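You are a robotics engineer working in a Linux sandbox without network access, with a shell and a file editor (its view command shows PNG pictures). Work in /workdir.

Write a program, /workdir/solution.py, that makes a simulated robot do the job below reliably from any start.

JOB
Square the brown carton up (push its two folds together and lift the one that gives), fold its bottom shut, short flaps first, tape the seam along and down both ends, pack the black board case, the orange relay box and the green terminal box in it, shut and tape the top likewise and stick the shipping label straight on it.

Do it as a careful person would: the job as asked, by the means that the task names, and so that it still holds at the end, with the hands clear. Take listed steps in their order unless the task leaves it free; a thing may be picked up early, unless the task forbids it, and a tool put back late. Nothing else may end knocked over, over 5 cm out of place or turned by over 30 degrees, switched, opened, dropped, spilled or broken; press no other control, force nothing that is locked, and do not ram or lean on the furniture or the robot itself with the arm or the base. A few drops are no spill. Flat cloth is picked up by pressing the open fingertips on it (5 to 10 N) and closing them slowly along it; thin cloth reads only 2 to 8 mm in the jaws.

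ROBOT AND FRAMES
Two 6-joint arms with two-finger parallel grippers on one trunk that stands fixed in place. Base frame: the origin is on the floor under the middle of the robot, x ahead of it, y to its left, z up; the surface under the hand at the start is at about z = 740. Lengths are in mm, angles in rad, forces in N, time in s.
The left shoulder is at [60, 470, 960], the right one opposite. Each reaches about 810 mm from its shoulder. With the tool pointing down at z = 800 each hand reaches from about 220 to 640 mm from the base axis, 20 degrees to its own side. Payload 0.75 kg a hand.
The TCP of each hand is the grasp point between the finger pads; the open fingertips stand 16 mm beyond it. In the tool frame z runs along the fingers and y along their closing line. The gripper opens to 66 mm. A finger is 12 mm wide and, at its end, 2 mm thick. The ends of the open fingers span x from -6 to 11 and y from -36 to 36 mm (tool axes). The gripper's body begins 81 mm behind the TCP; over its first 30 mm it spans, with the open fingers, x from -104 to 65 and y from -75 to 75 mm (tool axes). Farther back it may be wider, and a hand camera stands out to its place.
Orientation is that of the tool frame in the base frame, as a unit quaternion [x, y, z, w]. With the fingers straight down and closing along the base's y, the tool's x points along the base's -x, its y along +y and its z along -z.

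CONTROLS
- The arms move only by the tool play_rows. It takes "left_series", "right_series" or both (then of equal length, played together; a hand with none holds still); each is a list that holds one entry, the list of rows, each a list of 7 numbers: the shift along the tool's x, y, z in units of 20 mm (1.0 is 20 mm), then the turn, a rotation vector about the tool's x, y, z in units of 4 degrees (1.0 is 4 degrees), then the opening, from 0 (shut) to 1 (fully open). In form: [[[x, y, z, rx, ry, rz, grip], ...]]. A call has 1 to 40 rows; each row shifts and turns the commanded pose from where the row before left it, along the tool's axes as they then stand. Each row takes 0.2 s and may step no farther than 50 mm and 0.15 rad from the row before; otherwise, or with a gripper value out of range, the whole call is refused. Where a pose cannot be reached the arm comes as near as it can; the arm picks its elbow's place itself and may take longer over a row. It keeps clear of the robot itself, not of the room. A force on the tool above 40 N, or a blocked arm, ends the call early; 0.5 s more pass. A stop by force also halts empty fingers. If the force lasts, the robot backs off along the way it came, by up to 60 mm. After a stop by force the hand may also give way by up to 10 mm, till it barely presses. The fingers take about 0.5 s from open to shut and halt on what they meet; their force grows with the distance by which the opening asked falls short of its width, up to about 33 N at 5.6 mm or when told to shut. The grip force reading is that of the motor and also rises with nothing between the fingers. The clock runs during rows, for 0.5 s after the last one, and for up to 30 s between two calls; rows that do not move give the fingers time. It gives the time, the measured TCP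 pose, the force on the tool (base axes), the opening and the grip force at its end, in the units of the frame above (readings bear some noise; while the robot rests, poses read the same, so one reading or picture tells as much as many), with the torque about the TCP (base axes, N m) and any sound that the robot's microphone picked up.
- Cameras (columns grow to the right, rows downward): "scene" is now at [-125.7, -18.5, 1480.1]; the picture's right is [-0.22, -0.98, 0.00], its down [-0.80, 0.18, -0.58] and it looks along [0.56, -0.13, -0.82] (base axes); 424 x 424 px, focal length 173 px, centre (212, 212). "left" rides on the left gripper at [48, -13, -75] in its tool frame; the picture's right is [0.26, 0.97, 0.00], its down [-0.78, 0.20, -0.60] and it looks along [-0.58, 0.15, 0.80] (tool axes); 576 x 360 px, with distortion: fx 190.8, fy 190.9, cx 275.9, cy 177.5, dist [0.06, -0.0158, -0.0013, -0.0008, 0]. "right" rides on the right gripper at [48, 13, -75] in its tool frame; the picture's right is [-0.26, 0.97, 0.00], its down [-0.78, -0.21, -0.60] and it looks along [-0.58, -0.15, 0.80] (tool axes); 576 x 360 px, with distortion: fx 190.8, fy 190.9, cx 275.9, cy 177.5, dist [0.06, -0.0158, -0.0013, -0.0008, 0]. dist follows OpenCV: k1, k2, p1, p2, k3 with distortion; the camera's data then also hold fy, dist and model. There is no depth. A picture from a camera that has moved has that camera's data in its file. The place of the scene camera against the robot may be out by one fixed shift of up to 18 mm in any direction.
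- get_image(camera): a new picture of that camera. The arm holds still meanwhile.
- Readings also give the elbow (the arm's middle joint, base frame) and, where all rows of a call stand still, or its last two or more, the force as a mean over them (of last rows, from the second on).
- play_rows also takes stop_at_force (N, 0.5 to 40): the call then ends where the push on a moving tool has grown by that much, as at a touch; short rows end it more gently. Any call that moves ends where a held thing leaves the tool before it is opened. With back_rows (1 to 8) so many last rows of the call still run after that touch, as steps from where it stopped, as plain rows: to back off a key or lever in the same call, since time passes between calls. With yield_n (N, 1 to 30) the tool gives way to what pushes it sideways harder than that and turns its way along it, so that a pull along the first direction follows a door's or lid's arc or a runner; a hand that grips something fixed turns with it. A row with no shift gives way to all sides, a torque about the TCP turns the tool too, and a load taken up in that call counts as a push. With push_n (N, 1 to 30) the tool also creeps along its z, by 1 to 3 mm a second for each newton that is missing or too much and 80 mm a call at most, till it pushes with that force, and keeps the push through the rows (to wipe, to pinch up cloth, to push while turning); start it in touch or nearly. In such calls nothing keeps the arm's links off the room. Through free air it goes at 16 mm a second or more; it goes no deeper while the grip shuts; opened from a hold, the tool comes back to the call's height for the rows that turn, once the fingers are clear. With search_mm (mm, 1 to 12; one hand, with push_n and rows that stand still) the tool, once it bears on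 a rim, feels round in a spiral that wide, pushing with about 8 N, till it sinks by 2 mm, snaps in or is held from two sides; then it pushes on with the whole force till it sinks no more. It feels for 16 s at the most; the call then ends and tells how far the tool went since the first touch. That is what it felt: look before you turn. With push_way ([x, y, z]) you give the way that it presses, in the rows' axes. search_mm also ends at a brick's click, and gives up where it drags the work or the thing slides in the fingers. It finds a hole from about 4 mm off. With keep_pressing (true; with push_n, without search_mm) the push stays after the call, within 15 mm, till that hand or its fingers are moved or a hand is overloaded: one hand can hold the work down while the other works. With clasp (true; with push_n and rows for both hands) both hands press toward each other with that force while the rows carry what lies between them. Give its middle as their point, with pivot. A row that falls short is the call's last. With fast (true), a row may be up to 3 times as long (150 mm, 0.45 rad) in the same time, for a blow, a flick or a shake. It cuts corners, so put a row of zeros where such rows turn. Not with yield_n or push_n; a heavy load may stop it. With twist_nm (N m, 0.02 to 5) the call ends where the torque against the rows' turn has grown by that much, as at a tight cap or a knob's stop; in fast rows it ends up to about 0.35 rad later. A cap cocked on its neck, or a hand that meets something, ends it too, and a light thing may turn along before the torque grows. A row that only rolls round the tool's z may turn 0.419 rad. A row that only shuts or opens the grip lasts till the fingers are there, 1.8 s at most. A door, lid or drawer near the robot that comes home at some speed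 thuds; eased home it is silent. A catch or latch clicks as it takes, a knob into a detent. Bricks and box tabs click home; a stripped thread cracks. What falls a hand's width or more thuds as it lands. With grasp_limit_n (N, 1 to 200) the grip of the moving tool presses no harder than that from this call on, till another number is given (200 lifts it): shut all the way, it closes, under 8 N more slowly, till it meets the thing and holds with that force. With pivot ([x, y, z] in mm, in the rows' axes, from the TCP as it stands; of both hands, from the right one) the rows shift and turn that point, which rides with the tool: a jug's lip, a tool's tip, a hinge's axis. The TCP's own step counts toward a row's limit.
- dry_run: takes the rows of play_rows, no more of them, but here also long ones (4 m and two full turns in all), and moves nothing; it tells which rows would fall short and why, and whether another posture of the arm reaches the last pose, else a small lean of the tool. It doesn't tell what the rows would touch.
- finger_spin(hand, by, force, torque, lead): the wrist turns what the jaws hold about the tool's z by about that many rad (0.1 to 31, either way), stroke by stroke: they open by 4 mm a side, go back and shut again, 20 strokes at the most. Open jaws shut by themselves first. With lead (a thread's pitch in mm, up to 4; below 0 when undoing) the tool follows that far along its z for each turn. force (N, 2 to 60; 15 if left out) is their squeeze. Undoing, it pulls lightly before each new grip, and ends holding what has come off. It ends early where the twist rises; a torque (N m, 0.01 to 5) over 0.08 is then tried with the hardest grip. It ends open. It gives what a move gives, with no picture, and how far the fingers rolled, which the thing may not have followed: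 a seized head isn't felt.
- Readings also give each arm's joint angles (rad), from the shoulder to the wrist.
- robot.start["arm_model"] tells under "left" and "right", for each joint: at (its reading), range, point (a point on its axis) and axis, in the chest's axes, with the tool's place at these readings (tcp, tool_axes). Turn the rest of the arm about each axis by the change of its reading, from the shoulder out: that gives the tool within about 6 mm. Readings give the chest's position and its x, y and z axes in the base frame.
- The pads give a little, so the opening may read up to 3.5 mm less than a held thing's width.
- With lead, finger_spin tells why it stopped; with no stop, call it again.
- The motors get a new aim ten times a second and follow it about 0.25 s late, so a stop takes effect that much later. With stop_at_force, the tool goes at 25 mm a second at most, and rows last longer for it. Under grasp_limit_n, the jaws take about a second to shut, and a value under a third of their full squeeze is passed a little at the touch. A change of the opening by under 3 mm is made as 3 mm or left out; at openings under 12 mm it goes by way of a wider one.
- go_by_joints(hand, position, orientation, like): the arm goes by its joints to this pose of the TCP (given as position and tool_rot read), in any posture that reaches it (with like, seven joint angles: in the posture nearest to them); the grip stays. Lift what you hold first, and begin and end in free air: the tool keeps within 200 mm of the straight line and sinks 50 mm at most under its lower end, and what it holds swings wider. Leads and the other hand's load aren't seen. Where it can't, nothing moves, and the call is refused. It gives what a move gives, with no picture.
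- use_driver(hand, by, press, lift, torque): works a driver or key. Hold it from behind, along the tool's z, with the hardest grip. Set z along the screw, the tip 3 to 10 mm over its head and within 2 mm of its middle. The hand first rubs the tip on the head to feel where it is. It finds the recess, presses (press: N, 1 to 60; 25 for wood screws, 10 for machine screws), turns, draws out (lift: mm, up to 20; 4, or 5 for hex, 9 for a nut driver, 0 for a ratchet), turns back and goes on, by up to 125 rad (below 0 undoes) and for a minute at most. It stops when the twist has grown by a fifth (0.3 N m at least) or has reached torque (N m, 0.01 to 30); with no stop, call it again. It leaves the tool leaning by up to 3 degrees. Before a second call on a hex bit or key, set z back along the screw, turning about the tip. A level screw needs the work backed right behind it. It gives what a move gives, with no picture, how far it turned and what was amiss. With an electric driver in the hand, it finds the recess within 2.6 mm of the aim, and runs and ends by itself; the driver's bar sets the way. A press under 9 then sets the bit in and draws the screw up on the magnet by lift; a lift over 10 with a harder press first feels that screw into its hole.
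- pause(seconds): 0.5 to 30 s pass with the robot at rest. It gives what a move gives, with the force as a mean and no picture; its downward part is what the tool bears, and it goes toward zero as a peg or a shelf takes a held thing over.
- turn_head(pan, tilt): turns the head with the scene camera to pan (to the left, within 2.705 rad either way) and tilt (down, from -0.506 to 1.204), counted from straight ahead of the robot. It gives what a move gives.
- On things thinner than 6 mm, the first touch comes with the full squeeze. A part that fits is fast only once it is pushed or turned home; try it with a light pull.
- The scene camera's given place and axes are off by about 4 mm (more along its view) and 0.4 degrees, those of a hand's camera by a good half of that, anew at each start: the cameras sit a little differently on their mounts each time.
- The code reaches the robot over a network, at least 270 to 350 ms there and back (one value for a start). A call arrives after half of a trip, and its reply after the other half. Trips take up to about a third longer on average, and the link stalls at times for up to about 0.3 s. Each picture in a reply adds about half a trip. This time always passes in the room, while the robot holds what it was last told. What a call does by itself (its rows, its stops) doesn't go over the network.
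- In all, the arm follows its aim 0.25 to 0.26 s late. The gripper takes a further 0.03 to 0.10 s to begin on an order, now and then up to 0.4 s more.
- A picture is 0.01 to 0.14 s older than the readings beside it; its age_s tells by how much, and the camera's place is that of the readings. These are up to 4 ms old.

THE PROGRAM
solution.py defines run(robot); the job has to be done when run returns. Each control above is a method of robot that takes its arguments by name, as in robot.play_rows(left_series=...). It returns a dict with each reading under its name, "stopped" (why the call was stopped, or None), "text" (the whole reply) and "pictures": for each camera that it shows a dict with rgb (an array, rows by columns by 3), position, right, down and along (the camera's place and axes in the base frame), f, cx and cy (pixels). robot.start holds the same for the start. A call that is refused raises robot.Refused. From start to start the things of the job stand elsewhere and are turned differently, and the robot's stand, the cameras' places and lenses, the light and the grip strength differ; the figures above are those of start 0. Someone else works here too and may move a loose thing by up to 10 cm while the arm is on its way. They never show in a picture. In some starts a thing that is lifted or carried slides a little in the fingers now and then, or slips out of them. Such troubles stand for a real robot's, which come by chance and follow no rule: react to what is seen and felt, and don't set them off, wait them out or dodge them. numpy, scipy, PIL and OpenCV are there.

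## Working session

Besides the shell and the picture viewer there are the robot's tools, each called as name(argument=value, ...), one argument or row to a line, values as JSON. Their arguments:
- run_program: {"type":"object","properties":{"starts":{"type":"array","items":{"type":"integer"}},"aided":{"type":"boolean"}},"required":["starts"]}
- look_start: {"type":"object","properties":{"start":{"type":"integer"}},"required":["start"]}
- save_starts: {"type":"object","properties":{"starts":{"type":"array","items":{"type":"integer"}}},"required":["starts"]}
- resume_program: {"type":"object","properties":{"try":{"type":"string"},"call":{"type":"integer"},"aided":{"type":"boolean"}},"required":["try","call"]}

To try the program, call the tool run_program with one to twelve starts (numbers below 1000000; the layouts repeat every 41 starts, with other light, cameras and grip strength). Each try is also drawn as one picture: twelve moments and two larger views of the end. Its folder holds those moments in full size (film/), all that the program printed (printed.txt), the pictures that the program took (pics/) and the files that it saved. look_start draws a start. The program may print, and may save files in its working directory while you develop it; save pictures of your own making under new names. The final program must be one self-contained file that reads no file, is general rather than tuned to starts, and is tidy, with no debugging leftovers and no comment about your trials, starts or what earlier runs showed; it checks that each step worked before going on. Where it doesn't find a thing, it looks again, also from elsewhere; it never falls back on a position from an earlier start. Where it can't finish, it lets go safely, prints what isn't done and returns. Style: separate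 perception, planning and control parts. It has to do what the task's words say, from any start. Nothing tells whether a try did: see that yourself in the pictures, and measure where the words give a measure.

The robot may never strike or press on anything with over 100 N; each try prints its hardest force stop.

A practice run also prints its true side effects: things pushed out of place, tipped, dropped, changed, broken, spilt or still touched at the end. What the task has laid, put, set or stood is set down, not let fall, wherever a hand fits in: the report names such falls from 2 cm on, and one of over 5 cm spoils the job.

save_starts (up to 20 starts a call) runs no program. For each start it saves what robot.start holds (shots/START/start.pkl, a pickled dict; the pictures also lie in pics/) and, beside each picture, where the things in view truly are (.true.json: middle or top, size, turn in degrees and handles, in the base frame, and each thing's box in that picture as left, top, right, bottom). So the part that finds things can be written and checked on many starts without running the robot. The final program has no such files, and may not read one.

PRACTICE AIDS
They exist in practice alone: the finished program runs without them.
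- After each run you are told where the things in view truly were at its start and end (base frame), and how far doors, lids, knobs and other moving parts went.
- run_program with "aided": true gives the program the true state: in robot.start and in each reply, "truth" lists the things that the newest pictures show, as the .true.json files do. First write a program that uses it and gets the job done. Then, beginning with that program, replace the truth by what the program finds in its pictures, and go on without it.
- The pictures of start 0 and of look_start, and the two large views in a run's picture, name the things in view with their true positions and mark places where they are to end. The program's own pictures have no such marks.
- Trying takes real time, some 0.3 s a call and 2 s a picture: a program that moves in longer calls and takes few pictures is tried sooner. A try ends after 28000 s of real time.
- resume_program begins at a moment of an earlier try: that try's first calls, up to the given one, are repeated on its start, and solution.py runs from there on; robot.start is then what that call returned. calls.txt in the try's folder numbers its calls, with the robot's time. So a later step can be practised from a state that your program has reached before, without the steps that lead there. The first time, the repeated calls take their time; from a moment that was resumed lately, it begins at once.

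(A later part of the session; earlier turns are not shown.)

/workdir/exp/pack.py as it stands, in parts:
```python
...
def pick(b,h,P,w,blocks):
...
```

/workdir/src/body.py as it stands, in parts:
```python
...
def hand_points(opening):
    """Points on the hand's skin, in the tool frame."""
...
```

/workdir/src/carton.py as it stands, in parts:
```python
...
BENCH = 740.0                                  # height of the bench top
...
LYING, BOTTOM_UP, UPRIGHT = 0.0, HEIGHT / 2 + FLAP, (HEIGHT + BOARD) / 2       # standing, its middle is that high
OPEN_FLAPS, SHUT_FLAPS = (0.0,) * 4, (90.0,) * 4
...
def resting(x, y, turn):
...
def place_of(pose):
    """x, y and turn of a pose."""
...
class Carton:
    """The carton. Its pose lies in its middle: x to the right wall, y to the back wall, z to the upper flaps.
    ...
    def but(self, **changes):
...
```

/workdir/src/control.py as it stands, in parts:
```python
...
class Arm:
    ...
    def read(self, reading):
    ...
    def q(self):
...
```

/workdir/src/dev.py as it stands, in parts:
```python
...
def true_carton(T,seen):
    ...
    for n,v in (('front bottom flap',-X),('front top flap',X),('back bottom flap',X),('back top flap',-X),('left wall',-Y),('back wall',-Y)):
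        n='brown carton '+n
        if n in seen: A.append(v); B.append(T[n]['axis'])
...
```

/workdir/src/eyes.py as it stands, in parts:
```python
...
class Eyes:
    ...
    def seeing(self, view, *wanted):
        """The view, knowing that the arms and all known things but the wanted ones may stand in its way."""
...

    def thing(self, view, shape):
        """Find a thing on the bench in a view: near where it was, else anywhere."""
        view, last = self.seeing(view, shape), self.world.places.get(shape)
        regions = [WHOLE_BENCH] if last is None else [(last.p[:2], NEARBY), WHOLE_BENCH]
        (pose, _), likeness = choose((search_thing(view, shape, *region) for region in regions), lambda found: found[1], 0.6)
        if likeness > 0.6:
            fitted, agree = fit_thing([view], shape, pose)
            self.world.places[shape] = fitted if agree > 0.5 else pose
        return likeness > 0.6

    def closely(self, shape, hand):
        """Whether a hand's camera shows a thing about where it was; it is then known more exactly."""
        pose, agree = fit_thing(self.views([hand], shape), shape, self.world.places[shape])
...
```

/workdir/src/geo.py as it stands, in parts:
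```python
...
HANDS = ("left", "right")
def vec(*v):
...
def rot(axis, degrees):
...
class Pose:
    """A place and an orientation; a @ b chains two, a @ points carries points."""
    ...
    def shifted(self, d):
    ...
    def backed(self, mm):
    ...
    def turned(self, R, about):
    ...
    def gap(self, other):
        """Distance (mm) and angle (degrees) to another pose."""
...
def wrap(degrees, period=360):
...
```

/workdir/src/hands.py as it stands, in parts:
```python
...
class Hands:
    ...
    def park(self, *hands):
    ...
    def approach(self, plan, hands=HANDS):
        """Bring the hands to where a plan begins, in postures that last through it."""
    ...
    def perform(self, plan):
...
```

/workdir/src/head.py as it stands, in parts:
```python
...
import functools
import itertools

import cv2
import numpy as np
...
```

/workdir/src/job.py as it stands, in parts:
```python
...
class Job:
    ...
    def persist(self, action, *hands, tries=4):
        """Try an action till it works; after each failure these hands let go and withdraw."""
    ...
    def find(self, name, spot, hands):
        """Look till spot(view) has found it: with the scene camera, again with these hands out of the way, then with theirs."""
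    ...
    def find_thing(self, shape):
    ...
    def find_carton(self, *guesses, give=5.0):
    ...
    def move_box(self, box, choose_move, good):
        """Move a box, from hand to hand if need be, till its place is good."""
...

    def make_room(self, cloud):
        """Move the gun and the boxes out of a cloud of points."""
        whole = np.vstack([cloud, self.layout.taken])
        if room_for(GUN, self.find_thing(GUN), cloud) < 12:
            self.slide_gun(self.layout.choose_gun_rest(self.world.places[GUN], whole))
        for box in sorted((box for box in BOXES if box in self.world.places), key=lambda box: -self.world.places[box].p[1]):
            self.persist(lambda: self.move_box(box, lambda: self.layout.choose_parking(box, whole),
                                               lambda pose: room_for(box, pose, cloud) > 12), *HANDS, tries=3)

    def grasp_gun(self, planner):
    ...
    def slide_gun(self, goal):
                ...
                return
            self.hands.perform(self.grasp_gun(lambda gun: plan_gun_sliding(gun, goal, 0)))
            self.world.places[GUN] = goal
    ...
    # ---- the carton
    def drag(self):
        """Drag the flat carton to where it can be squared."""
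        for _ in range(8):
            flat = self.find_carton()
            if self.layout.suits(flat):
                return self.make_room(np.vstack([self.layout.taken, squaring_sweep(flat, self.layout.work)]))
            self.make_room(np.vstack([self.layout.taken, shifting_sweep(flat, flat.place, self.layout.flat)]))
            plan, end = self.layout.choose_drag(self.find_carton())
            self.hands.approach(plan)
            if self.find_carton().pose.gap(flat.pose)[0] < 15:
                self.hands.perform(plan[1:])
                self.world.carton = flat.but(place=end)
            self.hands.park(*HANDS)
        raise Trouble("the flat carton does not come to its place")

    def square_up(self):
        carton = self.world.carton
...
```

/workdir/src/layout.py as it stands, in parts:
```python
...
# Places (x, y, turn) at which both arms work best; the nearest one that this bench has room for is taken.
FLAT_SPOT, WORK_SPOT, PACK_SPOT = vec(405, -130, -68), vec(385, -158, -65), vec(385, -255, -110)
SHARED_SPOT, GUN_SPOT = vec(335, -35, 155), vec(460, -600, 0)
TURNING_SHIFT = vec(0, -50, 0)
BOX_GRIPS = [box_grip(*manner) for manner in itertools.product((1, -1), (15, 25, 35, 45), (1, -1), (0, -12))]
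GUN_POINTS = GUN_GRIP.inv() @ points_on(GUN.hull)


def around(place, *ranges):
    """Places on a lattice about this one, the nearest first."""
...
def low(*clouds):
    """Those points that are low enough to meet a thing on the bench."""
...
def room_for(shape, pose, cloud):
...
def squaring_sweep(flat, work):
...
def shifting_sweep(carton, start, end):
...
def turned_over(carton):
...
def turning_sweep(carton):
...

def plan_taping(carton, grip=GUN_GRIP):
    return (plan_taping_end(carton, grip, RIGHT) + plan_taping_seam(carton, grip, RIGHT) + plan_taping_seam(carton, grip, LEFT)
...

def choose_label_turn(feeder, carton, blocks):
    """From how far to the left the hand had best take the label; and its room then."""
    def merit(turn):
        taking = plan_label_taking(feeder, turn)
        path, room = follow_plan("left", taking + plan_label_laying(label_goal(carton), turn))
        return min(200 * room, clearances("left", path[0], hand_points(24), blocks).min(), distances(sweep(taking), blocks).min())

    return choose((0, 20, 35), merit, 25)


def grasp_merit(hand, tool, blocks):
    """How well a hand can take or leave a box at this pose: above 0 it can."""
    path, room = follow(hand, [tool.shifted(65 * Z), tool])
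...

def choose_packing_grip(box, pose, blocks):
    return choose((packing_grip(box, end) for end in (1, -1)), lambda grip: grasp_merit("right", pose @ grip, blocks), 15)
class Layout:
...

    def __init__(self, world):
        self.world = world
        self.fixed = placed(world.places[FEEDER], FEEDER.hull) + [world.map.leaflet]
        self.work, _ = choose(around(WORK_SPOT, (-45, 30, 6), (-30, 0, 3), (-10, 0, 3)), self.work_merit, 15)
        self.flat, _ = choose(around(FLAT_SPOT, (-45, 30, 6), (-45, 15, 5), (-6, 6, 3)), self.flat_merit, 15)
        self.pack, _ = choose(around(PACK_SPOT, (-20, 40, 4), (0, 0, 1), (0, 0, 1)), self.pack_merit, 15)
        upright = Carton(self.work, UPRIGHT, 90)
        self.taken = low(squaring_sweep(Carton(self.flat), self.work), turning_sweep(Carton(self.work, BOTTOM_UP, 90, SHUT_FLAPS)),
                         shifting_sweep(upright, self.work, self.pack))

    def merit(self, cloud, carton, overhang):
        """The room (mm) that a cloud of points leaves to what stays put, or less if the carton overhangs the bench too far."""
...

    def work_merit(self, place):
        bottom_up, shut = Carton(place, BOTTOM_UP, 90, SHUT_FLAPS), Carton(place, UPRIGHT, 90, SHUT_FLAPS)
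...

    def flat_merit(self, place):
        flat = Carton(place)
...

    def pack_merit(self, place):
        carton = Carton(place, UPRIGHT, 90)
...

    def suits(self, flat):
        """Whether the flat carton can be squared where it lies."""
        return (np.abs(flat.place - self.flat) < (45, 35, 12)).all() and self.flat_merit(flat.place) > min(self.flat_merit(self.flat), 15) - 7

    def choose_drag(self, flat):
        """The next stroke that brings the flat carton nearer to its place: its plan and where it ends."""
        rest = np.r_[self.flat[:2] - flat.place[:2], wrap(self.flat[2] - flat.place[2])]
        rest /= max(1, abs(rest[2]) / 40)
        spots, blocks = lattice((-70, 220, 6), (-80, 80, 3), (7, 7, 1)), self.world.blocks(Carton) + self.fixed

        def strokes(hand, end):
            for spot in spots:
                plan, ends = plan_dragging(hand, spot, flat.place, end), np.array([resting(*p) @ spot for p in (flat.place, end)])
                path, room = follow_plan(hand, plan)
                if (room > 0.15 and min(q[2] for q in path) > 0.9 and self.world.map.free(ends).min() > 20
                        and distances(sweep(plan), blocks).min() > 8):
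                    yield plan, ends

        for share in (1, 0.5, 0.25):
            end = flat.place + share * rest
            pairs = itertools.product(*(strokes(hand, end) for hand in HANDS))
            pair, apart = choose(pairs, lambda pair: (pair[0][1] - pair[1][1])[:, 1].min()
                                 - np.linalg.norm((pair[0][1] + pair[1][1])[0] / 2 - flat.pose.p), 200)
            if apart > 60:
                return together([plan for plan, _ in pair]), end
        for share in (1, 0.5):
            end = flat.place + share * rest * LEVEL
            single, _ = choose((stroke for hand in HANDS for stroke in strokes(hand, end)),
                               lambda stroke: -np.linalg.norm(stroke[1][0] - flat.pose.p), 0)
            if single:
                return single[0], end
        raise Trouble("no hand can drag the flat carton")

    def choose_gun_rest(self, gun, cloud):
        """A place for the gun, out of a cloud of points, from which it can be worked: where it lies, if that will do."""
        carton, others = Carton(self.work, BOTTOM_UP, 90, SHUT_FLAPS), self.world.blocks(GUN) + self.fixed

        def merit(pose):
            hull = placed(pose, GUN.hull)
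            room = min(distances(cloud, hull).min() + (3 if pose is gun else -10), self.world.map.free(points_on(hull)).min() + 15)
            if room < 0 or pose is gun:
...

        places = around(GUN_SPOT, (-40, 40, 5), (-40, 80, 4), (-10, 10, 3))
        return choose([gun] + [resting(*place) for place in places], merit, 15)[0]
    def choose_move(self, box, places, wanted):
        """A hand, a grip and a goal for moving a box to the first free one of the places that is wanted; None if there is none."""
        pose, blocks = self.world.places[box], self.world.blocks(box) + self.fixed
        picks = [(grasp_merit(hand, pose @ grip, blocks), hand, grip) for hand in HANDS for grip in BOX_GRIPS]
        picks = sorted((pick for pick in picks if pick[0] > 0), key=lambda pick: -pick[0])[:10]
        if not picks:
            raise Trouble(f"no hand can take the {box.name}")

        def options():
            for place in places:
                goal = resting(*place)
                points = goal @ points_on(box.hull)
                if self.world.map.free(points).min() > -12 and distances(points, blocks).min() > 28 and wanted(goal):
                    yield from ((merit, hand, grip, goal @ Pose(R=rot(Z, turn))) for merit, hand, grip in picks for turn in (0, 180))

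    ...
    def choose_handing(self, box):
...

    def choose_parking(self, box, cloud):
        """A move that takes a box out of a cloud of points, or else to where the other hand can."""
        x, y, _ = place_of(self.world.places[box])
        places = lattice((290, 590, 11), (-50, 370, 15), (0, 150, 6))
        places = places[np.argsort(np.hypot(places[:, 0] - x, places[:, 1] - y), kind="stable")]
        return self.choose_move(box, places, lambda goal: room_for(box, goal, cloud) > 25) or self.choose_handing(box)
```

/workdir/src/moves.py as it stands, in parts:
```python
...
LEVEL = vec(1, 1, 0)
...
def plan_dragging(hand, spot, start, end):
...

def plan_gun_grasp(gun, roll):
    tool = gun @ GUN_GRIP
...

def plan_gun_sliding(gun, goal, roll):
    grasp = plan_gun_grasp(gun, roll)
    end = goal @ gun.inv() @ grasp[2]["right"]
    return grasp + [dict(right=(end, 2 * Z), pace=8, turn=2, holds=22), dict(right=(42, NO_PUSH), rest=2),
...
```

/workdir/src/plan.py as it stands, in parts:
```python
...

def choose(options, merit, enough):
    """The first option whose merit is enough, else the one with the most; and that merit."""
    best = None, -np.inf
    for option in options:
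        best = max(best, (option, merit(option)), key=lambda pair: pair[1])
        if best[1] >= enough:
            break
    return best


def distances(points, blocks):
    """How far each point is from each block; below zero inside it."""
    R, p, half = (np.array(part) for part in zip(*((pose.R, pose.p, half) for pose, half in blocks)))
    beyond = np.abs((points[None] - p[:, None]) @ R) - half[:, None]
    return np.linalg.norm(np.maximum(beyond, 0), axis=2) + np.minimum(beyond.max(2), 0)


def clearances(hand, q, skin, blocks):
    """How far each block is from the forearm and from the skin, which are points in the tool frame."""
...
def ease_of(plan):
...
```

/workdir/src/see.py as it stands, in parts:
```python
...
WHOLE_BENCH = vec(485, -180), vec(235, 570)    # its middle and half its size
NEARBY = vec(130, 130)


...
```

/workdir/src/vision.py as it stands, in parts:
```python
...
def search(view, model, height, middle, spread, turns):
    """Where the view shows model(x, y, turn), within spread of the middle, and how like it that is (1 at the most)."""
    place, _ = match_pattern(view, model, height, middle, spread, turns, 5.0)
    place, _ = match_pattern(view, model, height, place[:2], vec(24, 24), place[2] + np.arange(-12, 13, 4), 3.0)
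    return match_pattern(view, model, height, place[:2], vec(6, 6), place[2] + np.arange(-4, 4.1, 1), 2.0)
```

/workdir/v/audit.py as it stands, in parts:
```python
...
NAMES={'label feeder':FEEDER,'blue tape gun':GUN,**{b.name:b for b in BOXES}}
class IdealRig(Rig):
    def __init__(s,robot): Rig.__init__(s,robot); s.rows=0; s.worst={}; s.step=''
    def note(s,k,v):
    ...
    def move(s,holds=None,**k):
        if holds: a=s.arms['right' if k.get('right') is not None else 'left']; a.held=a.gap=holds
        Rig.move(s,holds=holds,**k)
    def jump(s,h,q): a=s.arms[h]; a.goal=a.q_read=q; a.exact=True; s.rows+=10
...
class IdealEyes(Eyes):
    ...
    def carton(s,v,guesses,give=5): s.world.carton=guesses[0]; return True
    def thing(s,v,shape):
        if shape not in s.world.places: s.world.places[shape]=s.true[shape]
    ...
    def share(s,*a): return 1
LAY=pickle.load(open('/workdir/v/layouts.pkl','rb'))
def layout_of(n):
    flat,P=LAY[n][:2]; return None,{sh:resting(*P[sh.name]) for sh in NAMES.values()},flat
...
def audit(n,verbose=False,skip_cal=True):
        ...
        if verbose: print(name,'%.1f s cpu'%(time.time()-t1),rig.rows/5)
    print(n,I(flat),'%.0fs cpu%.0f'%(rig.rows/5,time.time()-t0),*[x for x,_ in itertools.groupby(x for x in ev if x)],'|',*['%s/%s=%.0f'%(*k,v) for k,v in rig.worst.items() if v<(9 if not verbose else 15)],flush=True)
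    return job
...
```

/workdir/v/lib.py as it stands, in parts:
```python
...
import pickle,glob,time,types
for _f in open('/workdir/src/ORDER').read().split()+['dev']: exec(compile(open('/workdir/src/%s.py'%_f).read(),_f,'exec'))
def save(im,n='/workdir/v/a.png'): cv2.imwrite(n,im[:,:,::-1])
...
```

View /workdir/v/a.png

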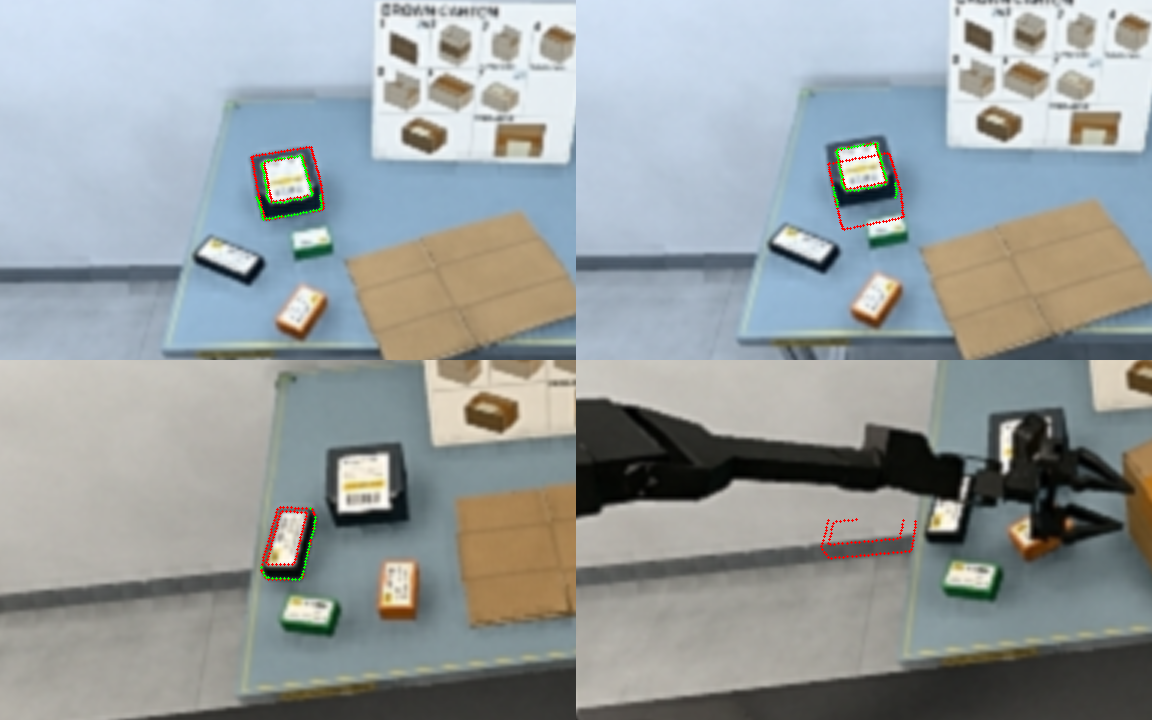

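```bash
cd /workdir && cat > v/ed.py <<'EOF'
def sub(f,*pairs):
    p='/workdir/src/%s.py'%f; s=open(p).read()
    for a,b in zip(pairs[::2],pairs[1::2]):
        assert s.count(a)==1,(f,s.count(a),a); s=s.replace(a,b)
    open(p,'w').write(s)
def redef(f,head,new):
    """replace the def/class that begins with head (with its indentation) by new"""
    import re
    p='/workdir/src/%s.py'%f; s=open(p).read(); assert s.count('\n'+head)==1,(f,head,s.count('\n'+head)); i=s.index('\n'+head)+1; ind=len(head)-len(head.lstrip())
    m=re.search(r'\n+(?= {0,%d}\S)'%ind,s[i:]); j=i+m.start() if m else len(s.rstrip('\n'))
    s=s[:i]+new.strip('\n')+s[j:] if new else s[:i].rstrip('\n')+s[j:]
    open(p,'w').write(s)
EOF
python3 - <<'EOF'
import sys; sys.path.insert(0,'/workdir/v'); from ed import *
sub('head','import itertools\n','import itertools\nimport types\n')
redef('plan','def choose(','''
def choose(options, merit, enough):
    """The first option whose merit is enough, else the one with the most; and that merit.

    The merit may yield several terms, of which the least counts."""
    best, most = None, -np.inf
    for option in options:
        terms, least = merit(option), np.inf
        for term in terms if isinstance(terms, types.GeneratorType) else [terms]:
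            least = min(least, term)
            if least <= most:
                break
        else:
            best, most = option, least
        if most >= enough:
            break
    return best, most
''')
sub('vision','''    place, _ = match_pattern(view, model, height, middle, spread, turns, 5.0)
    place, _ = match_pattern(view, model, height, place[:2], vec(24, 24), place[2] + np.arange(-12, 13, 4), 3.0)
''','''    place, _ = match_pattern(view, model, height, middle, spread, turns, 5.0)
    place, _ = match_pattern(view, model, height, place[:2], vec(60, 60), turns, 5.0)
    place, _ = match_pattern(view, model, height, place[:2], vec(18, 18), place[2] + np.arange(-12, 13, 4), 3.0)
''')
sub('see','''NEARBY = vec(130, 130)
''','''BENCH_PARTS = [(vec(485, y), vec(235, 150)) for y in (240, -40, -320, -600)]
NEARBY = vec(130, 130)
''')
redef('eyes','    def thing(','''
    def thing(self, view, shape):
        """Find a thing on the bench in a view: near where it was, else anywhere."""
        view, last, bench = self.seeing(view, shape), self.world.places.get(shape), self.world.map
        regions = BENCH_PARTS if last is None else [(last.p[:2], NEARBY)] + BENCH_PARTS
        finds = (search_thing(view, shape, *region) for region in regions)
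        found, likeness = choose((find for find in finds if not bench or bench.free(find[0].p[None]) > -10), lambda find: find[1], 0.77)
        if likeness > 0.72:
            fitted, agree = fit_thing([view], shape, found[0])
            self.world.places[shape] = fitted if agree > 0.5 else found[0]
        return likeness > 0.72
''')
redef('moves','def plan_gun_grasp(','''
def plan_gun_grasp(gun, roll, pitch=0):
    tool = gun @ GUN_GRIP
    tool = tool.turned(rot(gun.R[:, 0], roll) @ rot(gun.R[:, 1], pitch), tool.p).shifted(0.3 * max(roll - 6, 0) * Z)
    return [dict(right=(tool.backed(70), 42)), dict(right=tool.backed(8), pace=10, settle=True), dict(right=tool, pace=5),
            dict(right=0, rest=3, holds=22)]
''')
sub('moves','''def plan_gun_sliding(gun, goal, roll):
    grasp = plan_gun_grasp(gun, roll)
''','''def plan_gun_sliding(gun, goal):
    return choose((gun_slide(gun, goal, pitch) for pitch in (0, -10, 10, -20)), ease_of, 0.15)[0]


def gun_slide(gun, goal, pitch):
    grasp = plan_gun_grasp(gun, 0, pitch)
''')
sub('job','plan_gun_sliding(gun, goal, 0)','plan_gun_sliding(gun, goal)')
sub('layout','vec(385, -158, -65), vec(385, -255, -110)','vec(385, -160, -65), vec(385, -255, -110)')
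redef('layout','def choose_label_turn(','''
def choose_label_turn(feeder, carton, blocks):
    """From how far to the left the hand had best take the label; and its room then."""
    def merit(turn):
        taking = plan_label_taking(feeder, turn)
        path, room = follow_plan("left", taking + plan_label_laying(label_goal(carton), turn))
        yield 200 * room
        if room > 0:
            yield min(clearances("left", path[0], hand_points(24), blocks).min(), distances(sweep(taking), blocks).min())

    return choose((0, 20, 35, -15), merit, 25)
''')
redef('layout','    def __init__(self, world):','''
    def __init__(self, world):
        self.world = world
        self.fixed = placed(world.places[FEEDER], FEEDER.hull) + [world.map.leaflet]
        self.work, _ = choose(around(WORK_SPOT, (-40, 30, 8), (-30, 0, 4), (0, 0, 1)), self.work_merits, 15)
        self.flat, _ = choose(around(FLAT_SPOT, (-45, 45, 7), (-80, 20, 6), (-8, 8, 5)), self.flat_merits, 15)
        self.pack, _ = choose(around(PACK_SPOT, (-20, 50, 8), (0, 0, 1), (0, 0, 1)), self.pack_merits, 15)
        upright = Carton(self.work, UPRIGHT, 90)
        self.taken = low(squaring_sweep(Carton(self.flat), self.work), turning_sweep(Carton(self.work, BOTTOM_UP, 90, SHUT_FLAPS)),
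                         shifting_sweep(upright, self.work, self.pack))
''')
redef('layout','    def merit(self, cloud','''
    def footing(self, carton, overhang):
        """15 for a carton that overhangs the bench by that much, and more for less."""
        base = points_on(carton.blocks())
        return 15 + overhang + self.world.map.free(base[base[:, 2] < BENCH + 10]).min()
''')
redef('layout','    def work_merit(','''
    def work_merits(self, place):
        bottom_up, shut = Carton(place, BOTTOM_UP, 90, SHUT_FLAPS), Carton(place, UPRIGHT, 90, SHUT_FLAPS)
        yield self.footing(shut, 35)
        yield from (14 + 200 * ease_of(plan_folding(carton)) for carton in (bottom_up, shut))
        yield 200 * ease_of(plan_turning(bottom_up, turned_over(bottom_up)))
        yield distances(low(turning_sweep(bottom_up), sweep(plan_taping(shut), GUN_POINTS)), self.fixed).min()
        yield choose_label_turn(self.world.places[FEEDER], shut, shut.blocks())[1]
''')
redef('layout','    def flat_merit(','''
    def flat_merits(self, place):
        flat = Carton(place)
        yield self.footing(flat, 65)
        yield distances(points_on(flat.blocks()), self.fixed).min()
        yield 6 + 150 * ease_of(plan_standing(squared(flat), Carton(self.work, BOTTOM_UP, 88)))
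        yield distances(squaring_sweep(flat, self.work), self.fixed).min()
        yield 150 * ease_of(plan_squaring(flat))
''')
redef('layout','    def pack_merit(','''
    def pack_merits(self, place):
        carton = Carton(place, UPRIGHT, 90)
        yield self.footing(carton, 25)
        yield distances(shifting_sweep(carton, self.work, place), self.fixed).min()
''')
redef('layout','    def suits(','''
    def suits(self, flat):
        """Whether the flat carton can be squared where it lies."""
        return ((np.abs(flat.place - self.flat) < (45, 35, 12)).all()
                and min(self.flat_merits(flat.place)) > min(15, *self.flat_merits(self.flat)) - 7)
''')
sub('layout','''def plan_taping(carton''','''def plan_folding(carton):
    """The folding of the first three flaps, all of which the left hand has to reach without letting go."""
    plan = plan_left_flap(carton)
    for planner in (plan_right_flap, plan_front_flap):
        plan += [dict(left=stage.get("left")) for stage in planner(carton, course(plan, "left")[-1][0])]
    return plan


def plan_taping(carton''',
'''        picks = [(grasp_merit(hand, pose @ grip, blocks), hand, grip) for hand in HANDS for grip in BOX_GRIPS]
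        picks = sorted((pick for pick in picks if pick[0] > 0), key=lambda pick: -pick[0])[:10]
''','''        picks = sorted(good_picks("left", pose, blocks) + good_picks("right", pose, blocks), key=lambda pick: -pick[0])
''','''def choose_packing_grip(''','''def good_picks(hand, pose, blocks):
    """The best few grips with which a hand can take a box at this pose, each as (merit, hand, grip)."""
    picks = [(grasp_merit(hand, pose @ grip, blocks), hand, grip) for grip in BOX_GRIPS]
    return sorted((pick for pick in picks if pick[0] > 0), key=lambda pick: -pick[0])[:7]


def choose_packing_grip(''')
redef('layout','    def choose_parking(','''
    def choose_parking(self, box, cloud):
        """A move that takes a box out of a cloud of points, for good if it can; or else to where the left hand can take it on."""
        pose, whole = self.world.places[box], np.vstack([cloud, self.taken])
        places = lattice((280, 600, 17), (-110, 370, 25), (0, 150, 6))
        places = places[np.argsort(np.linalg.norm(places[:, :2] - pose.p[:2], axis=1), kind="stable")]
        return (self.choose_move(box, places, lambda goal: room_for(box, goal, whole) > 22)
                or self.choose_move(box, places, lambda goal: room_for(box, goal, cloud) > 20)
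                or (None if good_picks("left", pose, self.world.blocks(box)) else self.choose_handing(box)))
''')
redef('job','    def make_room(','''
    def make_room(self, cloud):
        """Move the gun and the boxes out of a cloud of points."""
        if room_for(GUN, self.find_thing(GUN), cloud) < 12:
            self.slide_gun(self.layout.choose_gun_rest(self.world.places[GUN], np.vstack([cloud, self.layout.taken])))
        for box in sorted((box for box in BOXES if box in self.world.places), key=lambda box: -self.world.places[box].p[1]):
            self.persist(lambda: self.move_box(box, lambda: self.layout.choose_parking(box, cloud),
                                               lambda pose: room_for(box, pose, cloud) > 10), *HANDS, tries=3)
''')
sub('job','''            if self.layout.suits(flat):
                return self.make_room(np.vstack([self.layout.taken, squaring_sweep(flat, self.layout.work)]))
            self.make_room(np.vstack([self.layout.taken, shifting_sweep(flat, flat.place, self.layout.flat)]))
''','''            if self.layout.suits(flat):
                return self.make_room(squaring_sweep(flat, self.layout.work))
            self.make_room(shifting_sweep(flat, flat.place, self.layout.flat))
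''')
sub('layout','(3 if pose is gun else -10)','(3 if pose is gun else -3)','around(GUN_SPOT, (-40, 40, 5), (-40, 80, 4), (-10, 10, 3))','around(GUN_SPOT, (-40, 60, 6), (-60, 80, 8), (-10, 10, 3))')
import pickle,numpy as np
L=pickle.load(open('/workdir/v/layouts.pkl','rb'))
for n,p in ((4,(496,-121.5,-99.3)),(36,(475,-185,-90)),(37,(496.5,-176,-92.7)),(14,(525+147,-228+31,12)),(20,(531+139,-93+56,22))):
    if n in(14,20): print(n,[(t['centre'],t['yaw']) for k,t in __import__('truth').truth(n).items() if k=='brown carton'],L[n][0]); continue
    L[n]=(np.array(p),)+L[n][1:]
pickle.dump(L,open('/workdir/v/layouts.pkl','wb'))
EOF
sed -i 's/def layout_of(n):/Rig,Eyes=IdealRig,IdealEyes\ndef layout_of(n):/; s/Rig.__init__(s,robot); s.rows/_Rig.__init__(s,robot); s.rows/; s/        Rig.move(s,holds/        _Rig.move(s,holds/; s/^class IdealRig(Rig):/_Rig=Rig\nclass IdealRig(Rig):/' v/audit.py
(timeout 500 python3 v/audit.py 0 1 2 3 5 6 7 8 9 > /tmp/a1.txt 2>&1 & timeout 500 python3 v/audit.py 10 11 12 13 15 25 27 35 38 > /tmp/a2.txt 2>&1; wait); cat /tmp/a1.txt /tmp/a2.txt | cut -c1-330
```

```text
14 [] [ 525. -228. -168.]
20 [] [ 531.  -93. -158.]
0 (450 -180 -90) 1187s cpu19 flat(435 -130 -72) work(415 -160 -65) pack(435 -255 -110) g:L(400 130 30) Dr Dlr o:L(600 210 0) G(546 -591 12)s G(500 -620 -10)12 b:L(395 -35 135) o:L(395 -35 -25) g:L(380 -35 155) G(500 -620 -10)12 G(500 -620 -10)s | stand up/ease right=4 foldhut/ease left=7
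1 (418 -218 -87) 18s cpu1 FAIL square the carton up: the right arm cannot reach all the way |
2 (406 -92 -72) 212s cpu5 Dr FAIL tape its bottom: the right arm cannot reach all the way |
3 (346 -207 -80) 173s cpu8 flat(360 -210 -68) work(345 -190 -65) Dr FAIL square the carton up: the flat carton does not come to its place |
5 (473 -55 -125) 1178s cpu14 G(457 -410 10)s Dlr Dr Dlr G(440 -620 0)12 b:L(335 -35 155) o:L(335 -35 155) g:L(335 -35 -25) G(440 -620 0)12 G(440 -620 0)s | square up/ease right=3 stand up/ease right=3 foldhut/ease left=4 tapetom/ease right=8 tapetop/ease right=8 tapetop/stand right=-3 putack/ease right=3 stick on/ease left=7
6 (437 -142 -65) 19s cpu1 FAIL square the carton up: the right arm cannot reach all the way |
7 (400 -83 -77) 1141s cpu12 G(420 -442 6)s Dr Dlr G(440 -620 0)12 b:L(335 -35 155) o:L(335 -35 -25) g:L(335 -35 155) G(440 -620 0)12 G(440 -620 0)s | square up/ease right=4 foldhut/ease left=4 tapetom/ease right=8 tapetop/ease right=8 tapetop/stand right=-3 putack/ease right=4 stick on/ease left=7
8 (483 -268 -84) 334s cpu11 work(395 -180 -65) pack(405 -255 -110) b:L(440 70 180) g:R(350 -35 155) g:L(340 150 0) Dr Dlr FAIL tape its bottom: the right arm cannot reach all the way |
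9 (370 -145 -67) 1081s cpu11 flat(405 -150 -64) o:L(360 130 120) G(432 -573 16)s G(440 -620 0)12 b:L(335 -50 155) o:L(320 -35 155) G(440 -620 0)12 G(440 -620 0)s | square up/ease left=7 stand up/ease right=8 foldhut/ease left=4 tapetom/ease right=8 tapetop/ease right=8 tapetop/stand right=-3 stick on/ease left=7
10 (428 -145 -91) 1143s cpu12 Dr Dlr G(451 -551 5)s G(440 -620 0)12 b:L(335 -35 -25) o:L(335 -35 155) g:L(335 -35 155) G(440 -620 0)12 G(440 -620 0)s | foldhut/ease left=4 tapetom/ease right=8 tapetop/ease right=8 tapetop/stand right=-3 stick on/ease left=7
11 (427 -75 -76) 1147s cpu12 Dlr G(448 -522 21)s o:L(280 190 90) G(440 -620 0)12 b:L(335 -35 -25) o:L(335 -35 155) g:L(335 -35 155) G(440 -620 0)12 G(440 -620 0)s | foldhut/ease left=4 tapetom/ease right=8 tapetop/ease right=8 tapetop/stand right=-3 stick on/ease left=7
12 (473 -225 -75) 1164s cpu15 flat(405 -130 -72) work(395 -160 -65) pack(395 -255 -110) G(485 -568 19)s g:L(420 90 90) Dr o:L(360 170 30) G(460 -620 -10)12 b:L(365 -35 155) o:L(350 -35 155) g:L(350 -35 155) G(460 -620 -10)12 G(460 -620 -10)s | stand up/ease right=3 foldhut/ease left=5 tapetop/stand right=3 stick on/ease left=8
13 (464 -186 -88) 1203s cpu17 work(395 -190 -65) pack(395 -255 -110) g:R(460 70 30) o:L(520 150 -60) Dr Dlr G(633 -648 -5)s G(460 -640 -10)12 b:L(365 -35 155) o:L(350 -35 -25) g:R(350 -35 -25) G(460 -640 -10)12 G(460 -640 -10)s | square up/label right=8 tapetop/stand right=3
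15 (442 -185 -73) 1141s cpu14 Dr o:L(480 250 0) G(481 -546 18)s G(440 -620 0)12 b:L(335 -35 155) o:L(335 -35 -25) g:L(335 -35 155) G(440 -620 0)12 G(440 -620 0)s | stand up/ease right=8 foldhut/ease left=4 tapetom/ease right=8 tapetop/ease right=8 tapetop/stand right=-3 stick on/ease left=7
25 (474 -302 -66) 70s cpu7 work(415 -190 -65) pack(405 -255 -110) G(495 -650 -10)s FAIL square the carton up: no hand can take the black board case |
27 (584 -263 -95) 208s cpu7 flat(405 -210 -64) work(385 -180 -65) pack(395 -255 -110) o:L(460 70 -150) Dr FAIL square the carton up: the flat carton does not come to its place |
35 (362 -175 -94) 465s cpu8 flat(390 -150 -68) g:L(580 130 -30) Dr Dlr G(460 -649 0)s G(440 -620 0)12 FAIL turn it over: there is no good place for the orange relay box | tapetom/ease right=8
38 (530 -212 -116) 769s cpu16 work(365 -190 -65) G(473 -580 15)s o:L(340 130 60) Dr Dlr Dr Dlr G(460 -660 -10)12 b:L(350 -35 155) o:L(335 -35 155) FAIL pack the green terminal box: no hand can take the green terminal box | turnver/stand left=-3
```

```bash
cd /workdir && python3 - <<'EOF'
import sys; sys.path.insert(0,'/workdir/v'); from ed import *
redef('moves','def plan_gun_grasp(','''
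def plan_gun_grasp(gun, roll, grip=GUN_GRIP):
    tool = gun @ grip
    tool = tool.turned(rot(gun.R[:, 0], roll), tool.p).shifted(0.3 * max(roll - 6, 0) * Z)
    return [dict(right=(tool.backed(70), 42)), dict(right=tool.backed(8), pace=10, settle=True), dict(right=tool, pace=5),
            dict(right=0, rest=3, holds=22)]
''')
sub('moves','''    return choose((gun_slide(gun, goal, pitch) for pitch in (0, -10, 10, -20)), ease_of, 0.15)[0]


def gun_slide(gun, goal, pitch):
    grasp = plan_gun_grasp(gun, 0, pitch)
''','''    grasp = plan_gun_grasp(gun, 0, GUN_GRIP @ Pose(R=rot(Z, 180)))
''')
sub('layout','''BOX_GRIPS = [box_grip(*manner) for manner in itertools.product((1, -1), (15, 25, 35, 45), (1, -1), (0, -12))]
''','',
'''    picks = [(grasp_merit(hand, pose @ grip, blocks), hand, grip) for grip in BOX_GRIPS]
''','''    grips = [(box_grip(end, lean, camera, -share * box.size[0]), 12 * share)
             for end, lean, camera, share in itertools.product((1, -1), (15, 25, 35, 45), (1, -1), (0, 0.15, 0.3))]
    picks = [(grasp_merit(hand, pose @ grip, blocks) - cost, hand, grip) for grip, cost in grips]
''','def good_picks(hand, pose, blocks)','def good_picks(hand, box, pose, blocks)',
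'good_picks("left", pose, blocks) + good_picks("right", pose, blocks)','good_picks("left", box, pose, blocks) + good_picks("right", box, pose, blocks)',
'good_picks("left", pose, self','good_picks("left", box, pose, self')
sub('job','''            self.make_room(shifting_sweep(flat, flat.place, self.layout.flat))
''','''            self.make_room(np.vstack([shifting_sweep(flat, flat.place, self.layout.flat),
                                      squaring_sweep(Carton(self.layout.flat), self.layout.work)]))
''')
import pickle,numpy as np
L=pickle.load(open('/workdir/v/layouts.pkl','rb'))
for n,p in ((14,(525-147,-228-31,12)),(20,(531-139,-93-56,22))): L[n]=(np.array(p),)+L[n][1:]
pickle.dump(L,open('/workdir/v/layouts.pkl','wb'))
EOF
sed -i 's/if v<(9 if not verbose else 15)/if v<(3 if not verbose else 15) and k[1]!="stand right"/' v/audit.py
(timeout 500 python3 v/audit.py 1 2 3 4 6 8 14 20 25 27 35 16 18 > /tmp/a1.txt 2>&1 & timeout 500 python3 v/audit.py 19 21 22 23 24 26 28 30 31 32 33 34 36 37 39 > /tmp/a2.txt 2>&1; wait); cat /tmp/a1.txt /tmp/a2.txt | sed -E 's/ [bog]:L\(3[2-6][05] -[35][05] (155|-25)\)//g; s/G\([^)]*\)(s|[0-9]+)/G\1/g' | cut -c1-260
```

```text
1 (418 -218 -87) 110s cpu8 Gs g:L(420 210 150) FAIL square the carton up: there is no good place for the orange relay box |
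2 (406 -92 -72) 647s cpu9 Dr Gs G12 FAIL pack the green terminal box: no hand can take the green terminal box |
3 (346 -207 -80) 205s cpu9 flat(360 -210 -68) work(345 -190 -65) g:L(560 130 150) Dr FAIL square the carton up: the flat carton does not come to its place |
4 (496 -122 -99) 208s cpu5 flat(405 -150 -68) o:L(280 170 120) Dr FAIL square the carton up: the flat carton does not come to its place |
6 (437 -142 -65) 1102s cpu10 Gs o:L(300 190 60) G12 G12 Gs |
8 (483 -268 -84) 1207s cpu18 work(395 -180 -65) pack(405 -255 -110) b:L(440 70 180) g:R(350 -35 155) g:L(340 150 0) Dr Dlr Gs G12 G12 Gs |
14 (378 -259 12) 282s cpu7 b:L(380 110 120) o:L(460 150 120) g:L(280 190 -150) Dr Dlr Dr FAIL square the carton up: the flat carton does not come to its place |
20 (392 -149 22) 263s cpu6 o:L(300 170 30) g:L(420 90 180) Dr Dl FAIL square the carton up: the flat carton does not come to its place |
25 (474 -302 -66) 158s cpu14 work(415 -190 -65) pack(405 -255 -110) Gs o:L(400 90 120) b:R(520 90 60) g:R(350 -35 155) FAIL square the carton up: there is no good place for the green terminal box |
27 (584 -263 -95) 208s cpu7 flat(405 -210 -64) work(385 -180 -65) pack(395 -255 -110) o:L(460 70 -150) Dr FAIL square the carton up: the flat carton does not come to its place |
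35 (362 -175 -94) 458s cpu9 flat(390 -150 -68) g:L(580 130 -30) Dr Dlr Gs G12 FAIL turn it over: there is no good place for the orange relay box |
16 (324 -88 -86) 1152s cpu13 Dr Dlr Gs G12 o:L(320 170 0) G12 Gs |
18 (421 -145 -87) 1126s cpu11 Gs o:L(280 170 -60) Dr Dlr G12 G12 Gs |
19 (524 -215 -94) 44s cpu4 FAIL square the carton up: there is no good place for the orange relay box |
21 (426 -119 -79) 1077s cpu13 Gs G12 G12 Gs |
22 (423 -130 -72) 1076s cpu10 Gs G12 G12 Gs |
23 (472 -130 -94) 1155s cpu12 o:L(300 190 0) Dr Dlr Gs G12 g:R(335 -35 -25) G12 Gs |
24 (484 -84 -90) 1113s cpu11 Gs Dlr G12 G12 Gs |
26 (431 -120 -99) 1135s cpu12 o:L(500 230 180) Dlr Gs G12 G12 Gs |
28 (374 -68 -69) 1129s cpu11 Gs Dr G12 o:L(300 170 30) G12 Gs |
30 (514 -64 -93) 1142s cpu11 Gs o:L(360 130 120) Dlr G12 G12 Gs |
31 (423 -150 -104) 174s cpu5 flat(375 -170 -68) Dr FAIL square the carton up: the flat carton does not come to its place |
32 (412 -83 -63) 1110s cpu11 Gs Dr G12 G12 Gs |
33 (422 -37 -89) 1162s cpu12 Gs Dr Dlr G12 o:L(300 170 30) G12 Gs |
34 (344 -156 -86) 1139s cpu11 Dlr Gs G12 G12 Gs |
36 (475 -185 -90) 45s cpu3 FAIL square the carton up: there is no good place for the orange relay box |
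37 (496 -176 -93) 1144s cpu11 work(395 -160 -65) pack(395 -255 -110) o:L(380 110 120) Dr Dlr Gs G12 G12 Gs |
39 (366 -113 -76) 1124s cpu11 flat(405 -150 -68) Dr Dlr Gs G12 G12 Gs |
```

```bash
cd /workdir && timeout 500 python3 v/audit.py 1 19 36 25 4 27 2>&1 | cut -c1-50
```

```text
1 (418 -218 -87) 110s cpu8 G(465 -541 -17)s g:L(42
19 (524 -215 -94) 44s cpu4 FAIL square the carton 
36 (475 -185 -90) 45s cpu3 FAIL square the carton 
25 (474 -302 -66) 158s cpu13 work(415 -190 -65) pa
4 (496 -122 -99) 208s cpu5 flat(405 -150 -68) o:L(
27 (584 -263 -95) 208s cpu7 flat(405 -210 -64) wor
```

View /workdir/v/a.png

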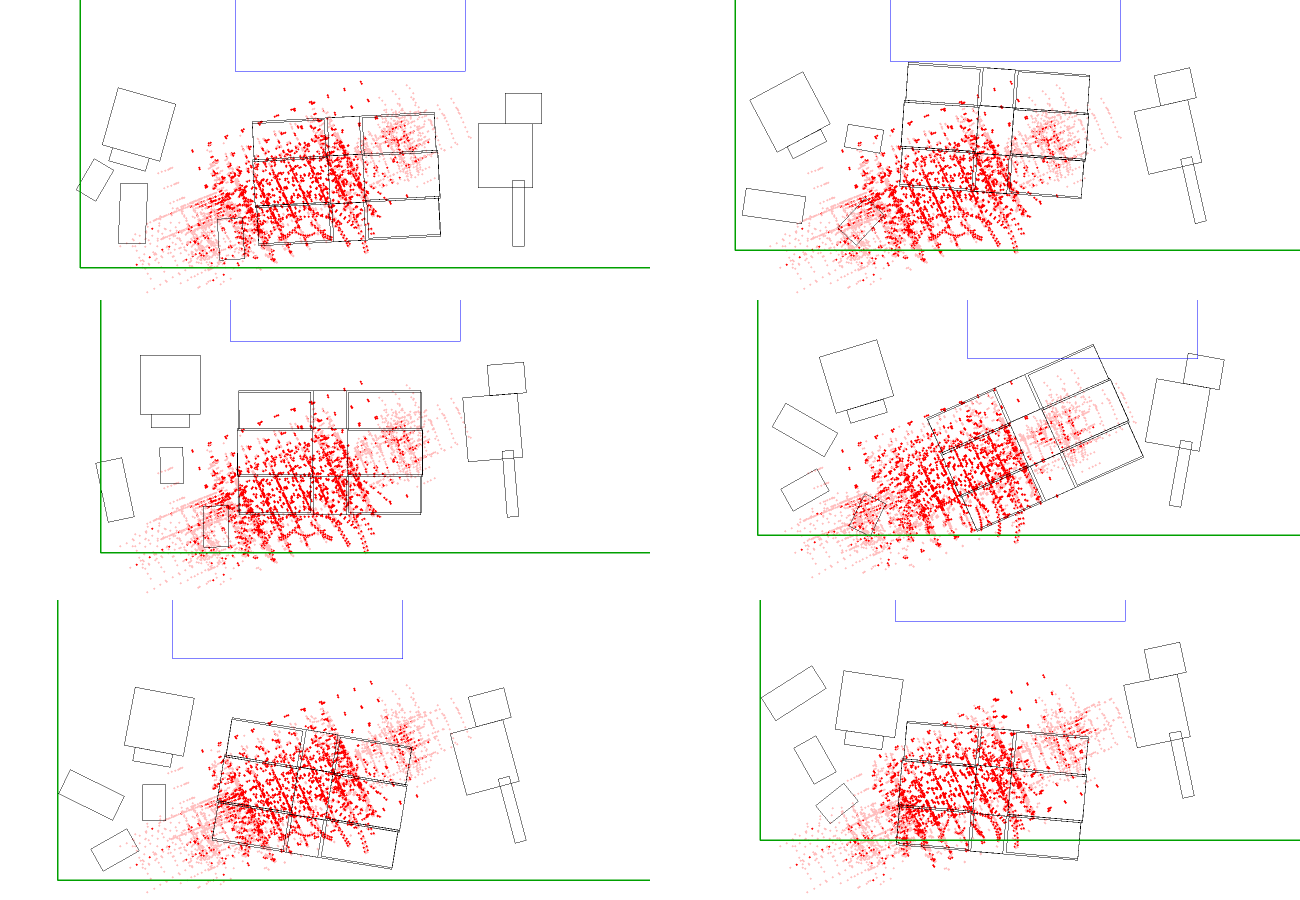

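```bash
cd /workdir && python3 - <<'EOF'
import sys; sys.path.insert(0,'/workdir/v'); from ed import *
sub('layout','''        self.work, _ = choose(around(WORK_SPOT, (-40, 30, 8), (-30, 0, 4), (0, 0, 1)), self.work_merits, 15)
        self.flat, _ = choose(around(FLAT_SPOT, (-45, 45, 7), (-80, 20, 6), (-8, 8, 5)), self.flat_merits, 15)
''','''        narrow = np.clip(ROOM_FOR_BOXES + FLAT_SPOT[1] - world.map.left, 0, 60)
        self.work, _ = choose(around(WORK_SPOT, (-40, 30, 8), (-30, 0, 4), (0, 0, 1), -narrow / 3 * Y), self.work_merits, 15)
        self.flat, _ = choose(around(FLAT_SPOT, (-45, 45, 7), (-80, 20, 6), (-8, 8, 5), -narrow * Y), self.flat_merits, 15)
''','TURNING_SHIFT = vec(0, -50, 0)\n','TURNING_SHIFT = vec(0, -50, 0)\nROOM_FOR_BOXES = 420                           # the bench that is wanted left of the flat carton\'s place\n')
redef('layout','def around(','''
def around(place, xs, ys, turns, best=np.zeros(3)):
    """Places on a lattice of steps from this one, those nearest to the best step first."""
    steps = lattice(xs, ys, turns)
    return place + steps[np.argsort(np.linalg.norm((steps - best) * vec(1, 1, 2), axis=1), kind="stable")]
''')
redef('layout','    def choose_drag(','''
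    def choose_drag(self, flat):
        """The next stroke that brings the flat carton nearer to its place, as a plan; and the carton after it."""
        goal, spots = Carton(self.flat), lattice((-70, 220, 6), (-80, 80, 3), (7, 7, 1))
        shift, turn = LEVEL * (goal.pose.p - flat.pose.p), np.clip(wrap(goal.place[2] - flat.place[2]), -40, 40)
        boxes = self.world.blocks(Carton, GUN)

        def strokes(hand, end):
            for spot in spots:
                plan, ends = plan_dragging(hand, spot, flat.place, end), np.array([resting(*p) @ spot for p in (flat.place, end)])
                path, room = follow_plan(hand, plan)
                if room > 0.15 and min(q[2] for q in path) > 0.9 and self.world.map.free(ends).min() > 15:
                    cloud = sweep(plan)
                    if distances(cloud, self.fixed).min() > 8:
                        yield plan, ends, 150 * (distances(cloud, boxes).min() < 12)

        def merit(group):
            ends, cost = np.array([ends for _, ends, _ in group]), sum(cost for *_, cost in group)
            apart = (ends[0] - ends[-1])[:, 1].min()
            return apart - np.linalg.norm(ends[:, 0].mean(0) - flat.pose.p) - cost if len(group) == 1 or apart > 110 else -np.inf

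        least = min(distances(points_on(flat.blocks()), self.fixed).min() - 2, 5)
        for shifted, turned in ((1, 1), (1, 0.5), (0.5, 0.5), (1, 0), (0.5, 0), (0, 0.5)):
            end = place_of(resting(*flat.place).turned(rot(Z, turned * turn), flat.pose.p).shifted(shifted * shift))
            if (max(shifted * np.linalg.norm(shift) / 8, turned * abs(turn) / 2) > 1
                    and distances(shifting_sweep(flat, flat.place, end), self.fixed).min() > least):
                options = [list(strokes(hand, end)) for hand in HANDS]
                group, _ = choose(itertools.product(*options) if turned else zip(sum(options, [])), merit, np.inf)
                if group:
                    return together([plan for plan, *_ in group]), flat.but(place=end)
        raise Trouble("no hand can drag the flat carton")
''')
sub('layout','''                if self.world.map.free(points).min() > -12 and distances(points, blocks).min() > 28 and wanted(goal):
''','''                if (self.world.map.free(points).min() > -12 and distances(points, blocks).min() > 12
                        and wanted(goal) and leaves_room(goal)):
''','''        def options():
            for place in places:''','''        def leaves_room(goal):
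            """Whether the boxes next to the goal can still be taken."""
            hull = placed(goal, box.hull)
            return all(any(good_picks(hand, other, at, self.world.blocks(box, other) + hull) for hand in HANDS)
                       for other, at in self.world.places.items()
                       if other in BOXES and other is not box and room_for(other, at, points_on(hull)) < 45)

        def options():
            for place in places:''','''lattice((280, 600, 17), (-110, 370, 25), (0, 150, 6))''','''lattice((280, 620, 18), (-470, 370, 43), (0, 150, 6))''',
'''room_for(box, goal, whole) > 22''','''room_for(box, goal, whole) > 18''','''room_for(box, goal, cloud) > 20''','''room_for(box, goal, cloud) > 18''')
redef('job','    def drag(','''
    def drag(self):
        """Drag the flat carton to where it can be squared."""
        for _ in range(8):
            flat = self.find_carton()
            if self.layout.suits(flat):
                return self.make_room(squaring_sweep(flat, self.layout.work))
            plan, goal = self.layout.choose_drag(flat)
            self.make_room(low(sweep(plan), shifting_sweep(flat, flat.place, goal.place)))
            self.hands.approach(plan)
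            if self.find_carton().pose.gap(flat.pose)[0] < 15:
                self.hands.perform(plan[1:])
                self.world.carton = goal
            self.hands.park(*HANDS)
        raise Trouble("the flat carton does not come to its place")
''')
EOF
cat > v/aud <<'EOF'
#!/bin/bash
cd /workdir; n=$#; h=$(( (n+1)/2 ))
(timeout 560 python3 v/audit.py ${@:1:$h} > /tmp/a1.txt 2>&1 & [ $n -gt 1 ] && timeout 560 python3 v/audit.py ${@:$((h+1))} > /tmp/a2.txt 2>&1; wait)
cat /tmp/a1.txt /tmp/a2.txt | sed -E 's/ [bog]:L\(3[2-6][05] -[35][05] (155|-25)\)//g; s/G\([^)]*\)(s|[0-9]+)/G\1/g; s/ (Gs )?G12//g; s/ Gs \|/ |/' | cut -c1-260
EOF
chmod +x v/aud; v/aud 1 2 3 4 14 20 25 27 35 19 31 36 38 8 13 0
```

```text
1 (418 -218 -87) 1223s cpu12 flat(405 -190 -68) work(385 -180 -65) Dr Gs g:L(480 10 180) o:R(400 50 -150) Dlr o:L(400 210 0) | stand up/ease right=2
2 (406 -92 -72) 645s cpu6 Dr FAIL pack the green terminal box: no hand can take the green terminal box |
3 (346 -207 -80) 37s cpu4 flat(360 -210 -68) work(345 -190 -65) Dr FAIL square the carton up: no hand can drag the flat carton |
4 (496 -122 -99) 72s cpu2 flat(405 -150 -68) Dr o:L(300 170 -90) FAIL square the carton up: no hand can drag the flat carton |
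14 (378 -259 12) 36s cpu1 flat(405 -190 -68) work(385 -180 -65) Dr FAIL square the carton up: no hand can drag the flat carton |
20 (392 -149 22) 73s cpu1 Dr Dlr FAIL square the carton up: no hand can drag the flat carton |
25 (474 -302 -66) 568s cpu12 flat(405 -190 -68) work(415 -190 -65) pack(405 -255 -110) Dr Gs g:R(620 -150 -150) o:L(400 70 90) FAIL pack the black board case: no hand can take the black board case |
27 (584 -263 -95) 71s cpu2 flat(405 -210 -64) work(385 -180 -65) pack(395 -255 -110) Dr o:R(460 50 -150) FAIL square the carton up: no hand can drag the flat carton |
35 (362 -175 -94) 38s cpu1 flat(405 -190 -68) work(385 -180 -65) Dr FAIL square the carton up: no hand can drag the flat carton |
19 (524 -215 -94) 69s cpu1 flat(405 -190 -68) work(385 -180 -65) Dr o:L(400 30 90) FAIL square the carton up: no hand can drag the flat carton |
31 (423 -150 -104) 37s cpu1 flat(390 -190 -72) work(385 -170 -65) Dr FAIL square the carton up: no hand can drag the flat carton |
36 (475 -185 -90) 1188s cpu11 flat(405 -190 -68) work(385 -180 -65) Dr Dlr o:L(300 150 90) Dlr |
38 (530 -212 -116) 98s cpu6 flat(405 -190 -68) work(365 -190 -65) Dr Gs o:L(420 10 180) FAIL square the carton up: no hand can drag the flat carton |
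8 (483 -268 -84) 1181s cpu15 flat(405 -190 -68) work(395 -180 -65) pack(405 -255 -110) Dr g:R(380 90 -150) Dlr b:L(480 50 90) |
13 (464 -186 -88) 755s cpu8 flat(405 -190 -68) work(395 -190 -65) pack(395 -255 -110) Dr Dlr o:L(420 30 -60) Dlr g:R(500 10 90) FAIL pack the green terminal box: no hand can take the green terminal box |
0 (450 -180 -90) 37s cpu1 flat(435 -190 -72) work(415 -180 -65) pack(435 -255 -110) Dr FAIL square the carton up: no hand can drag the flat carton |
```

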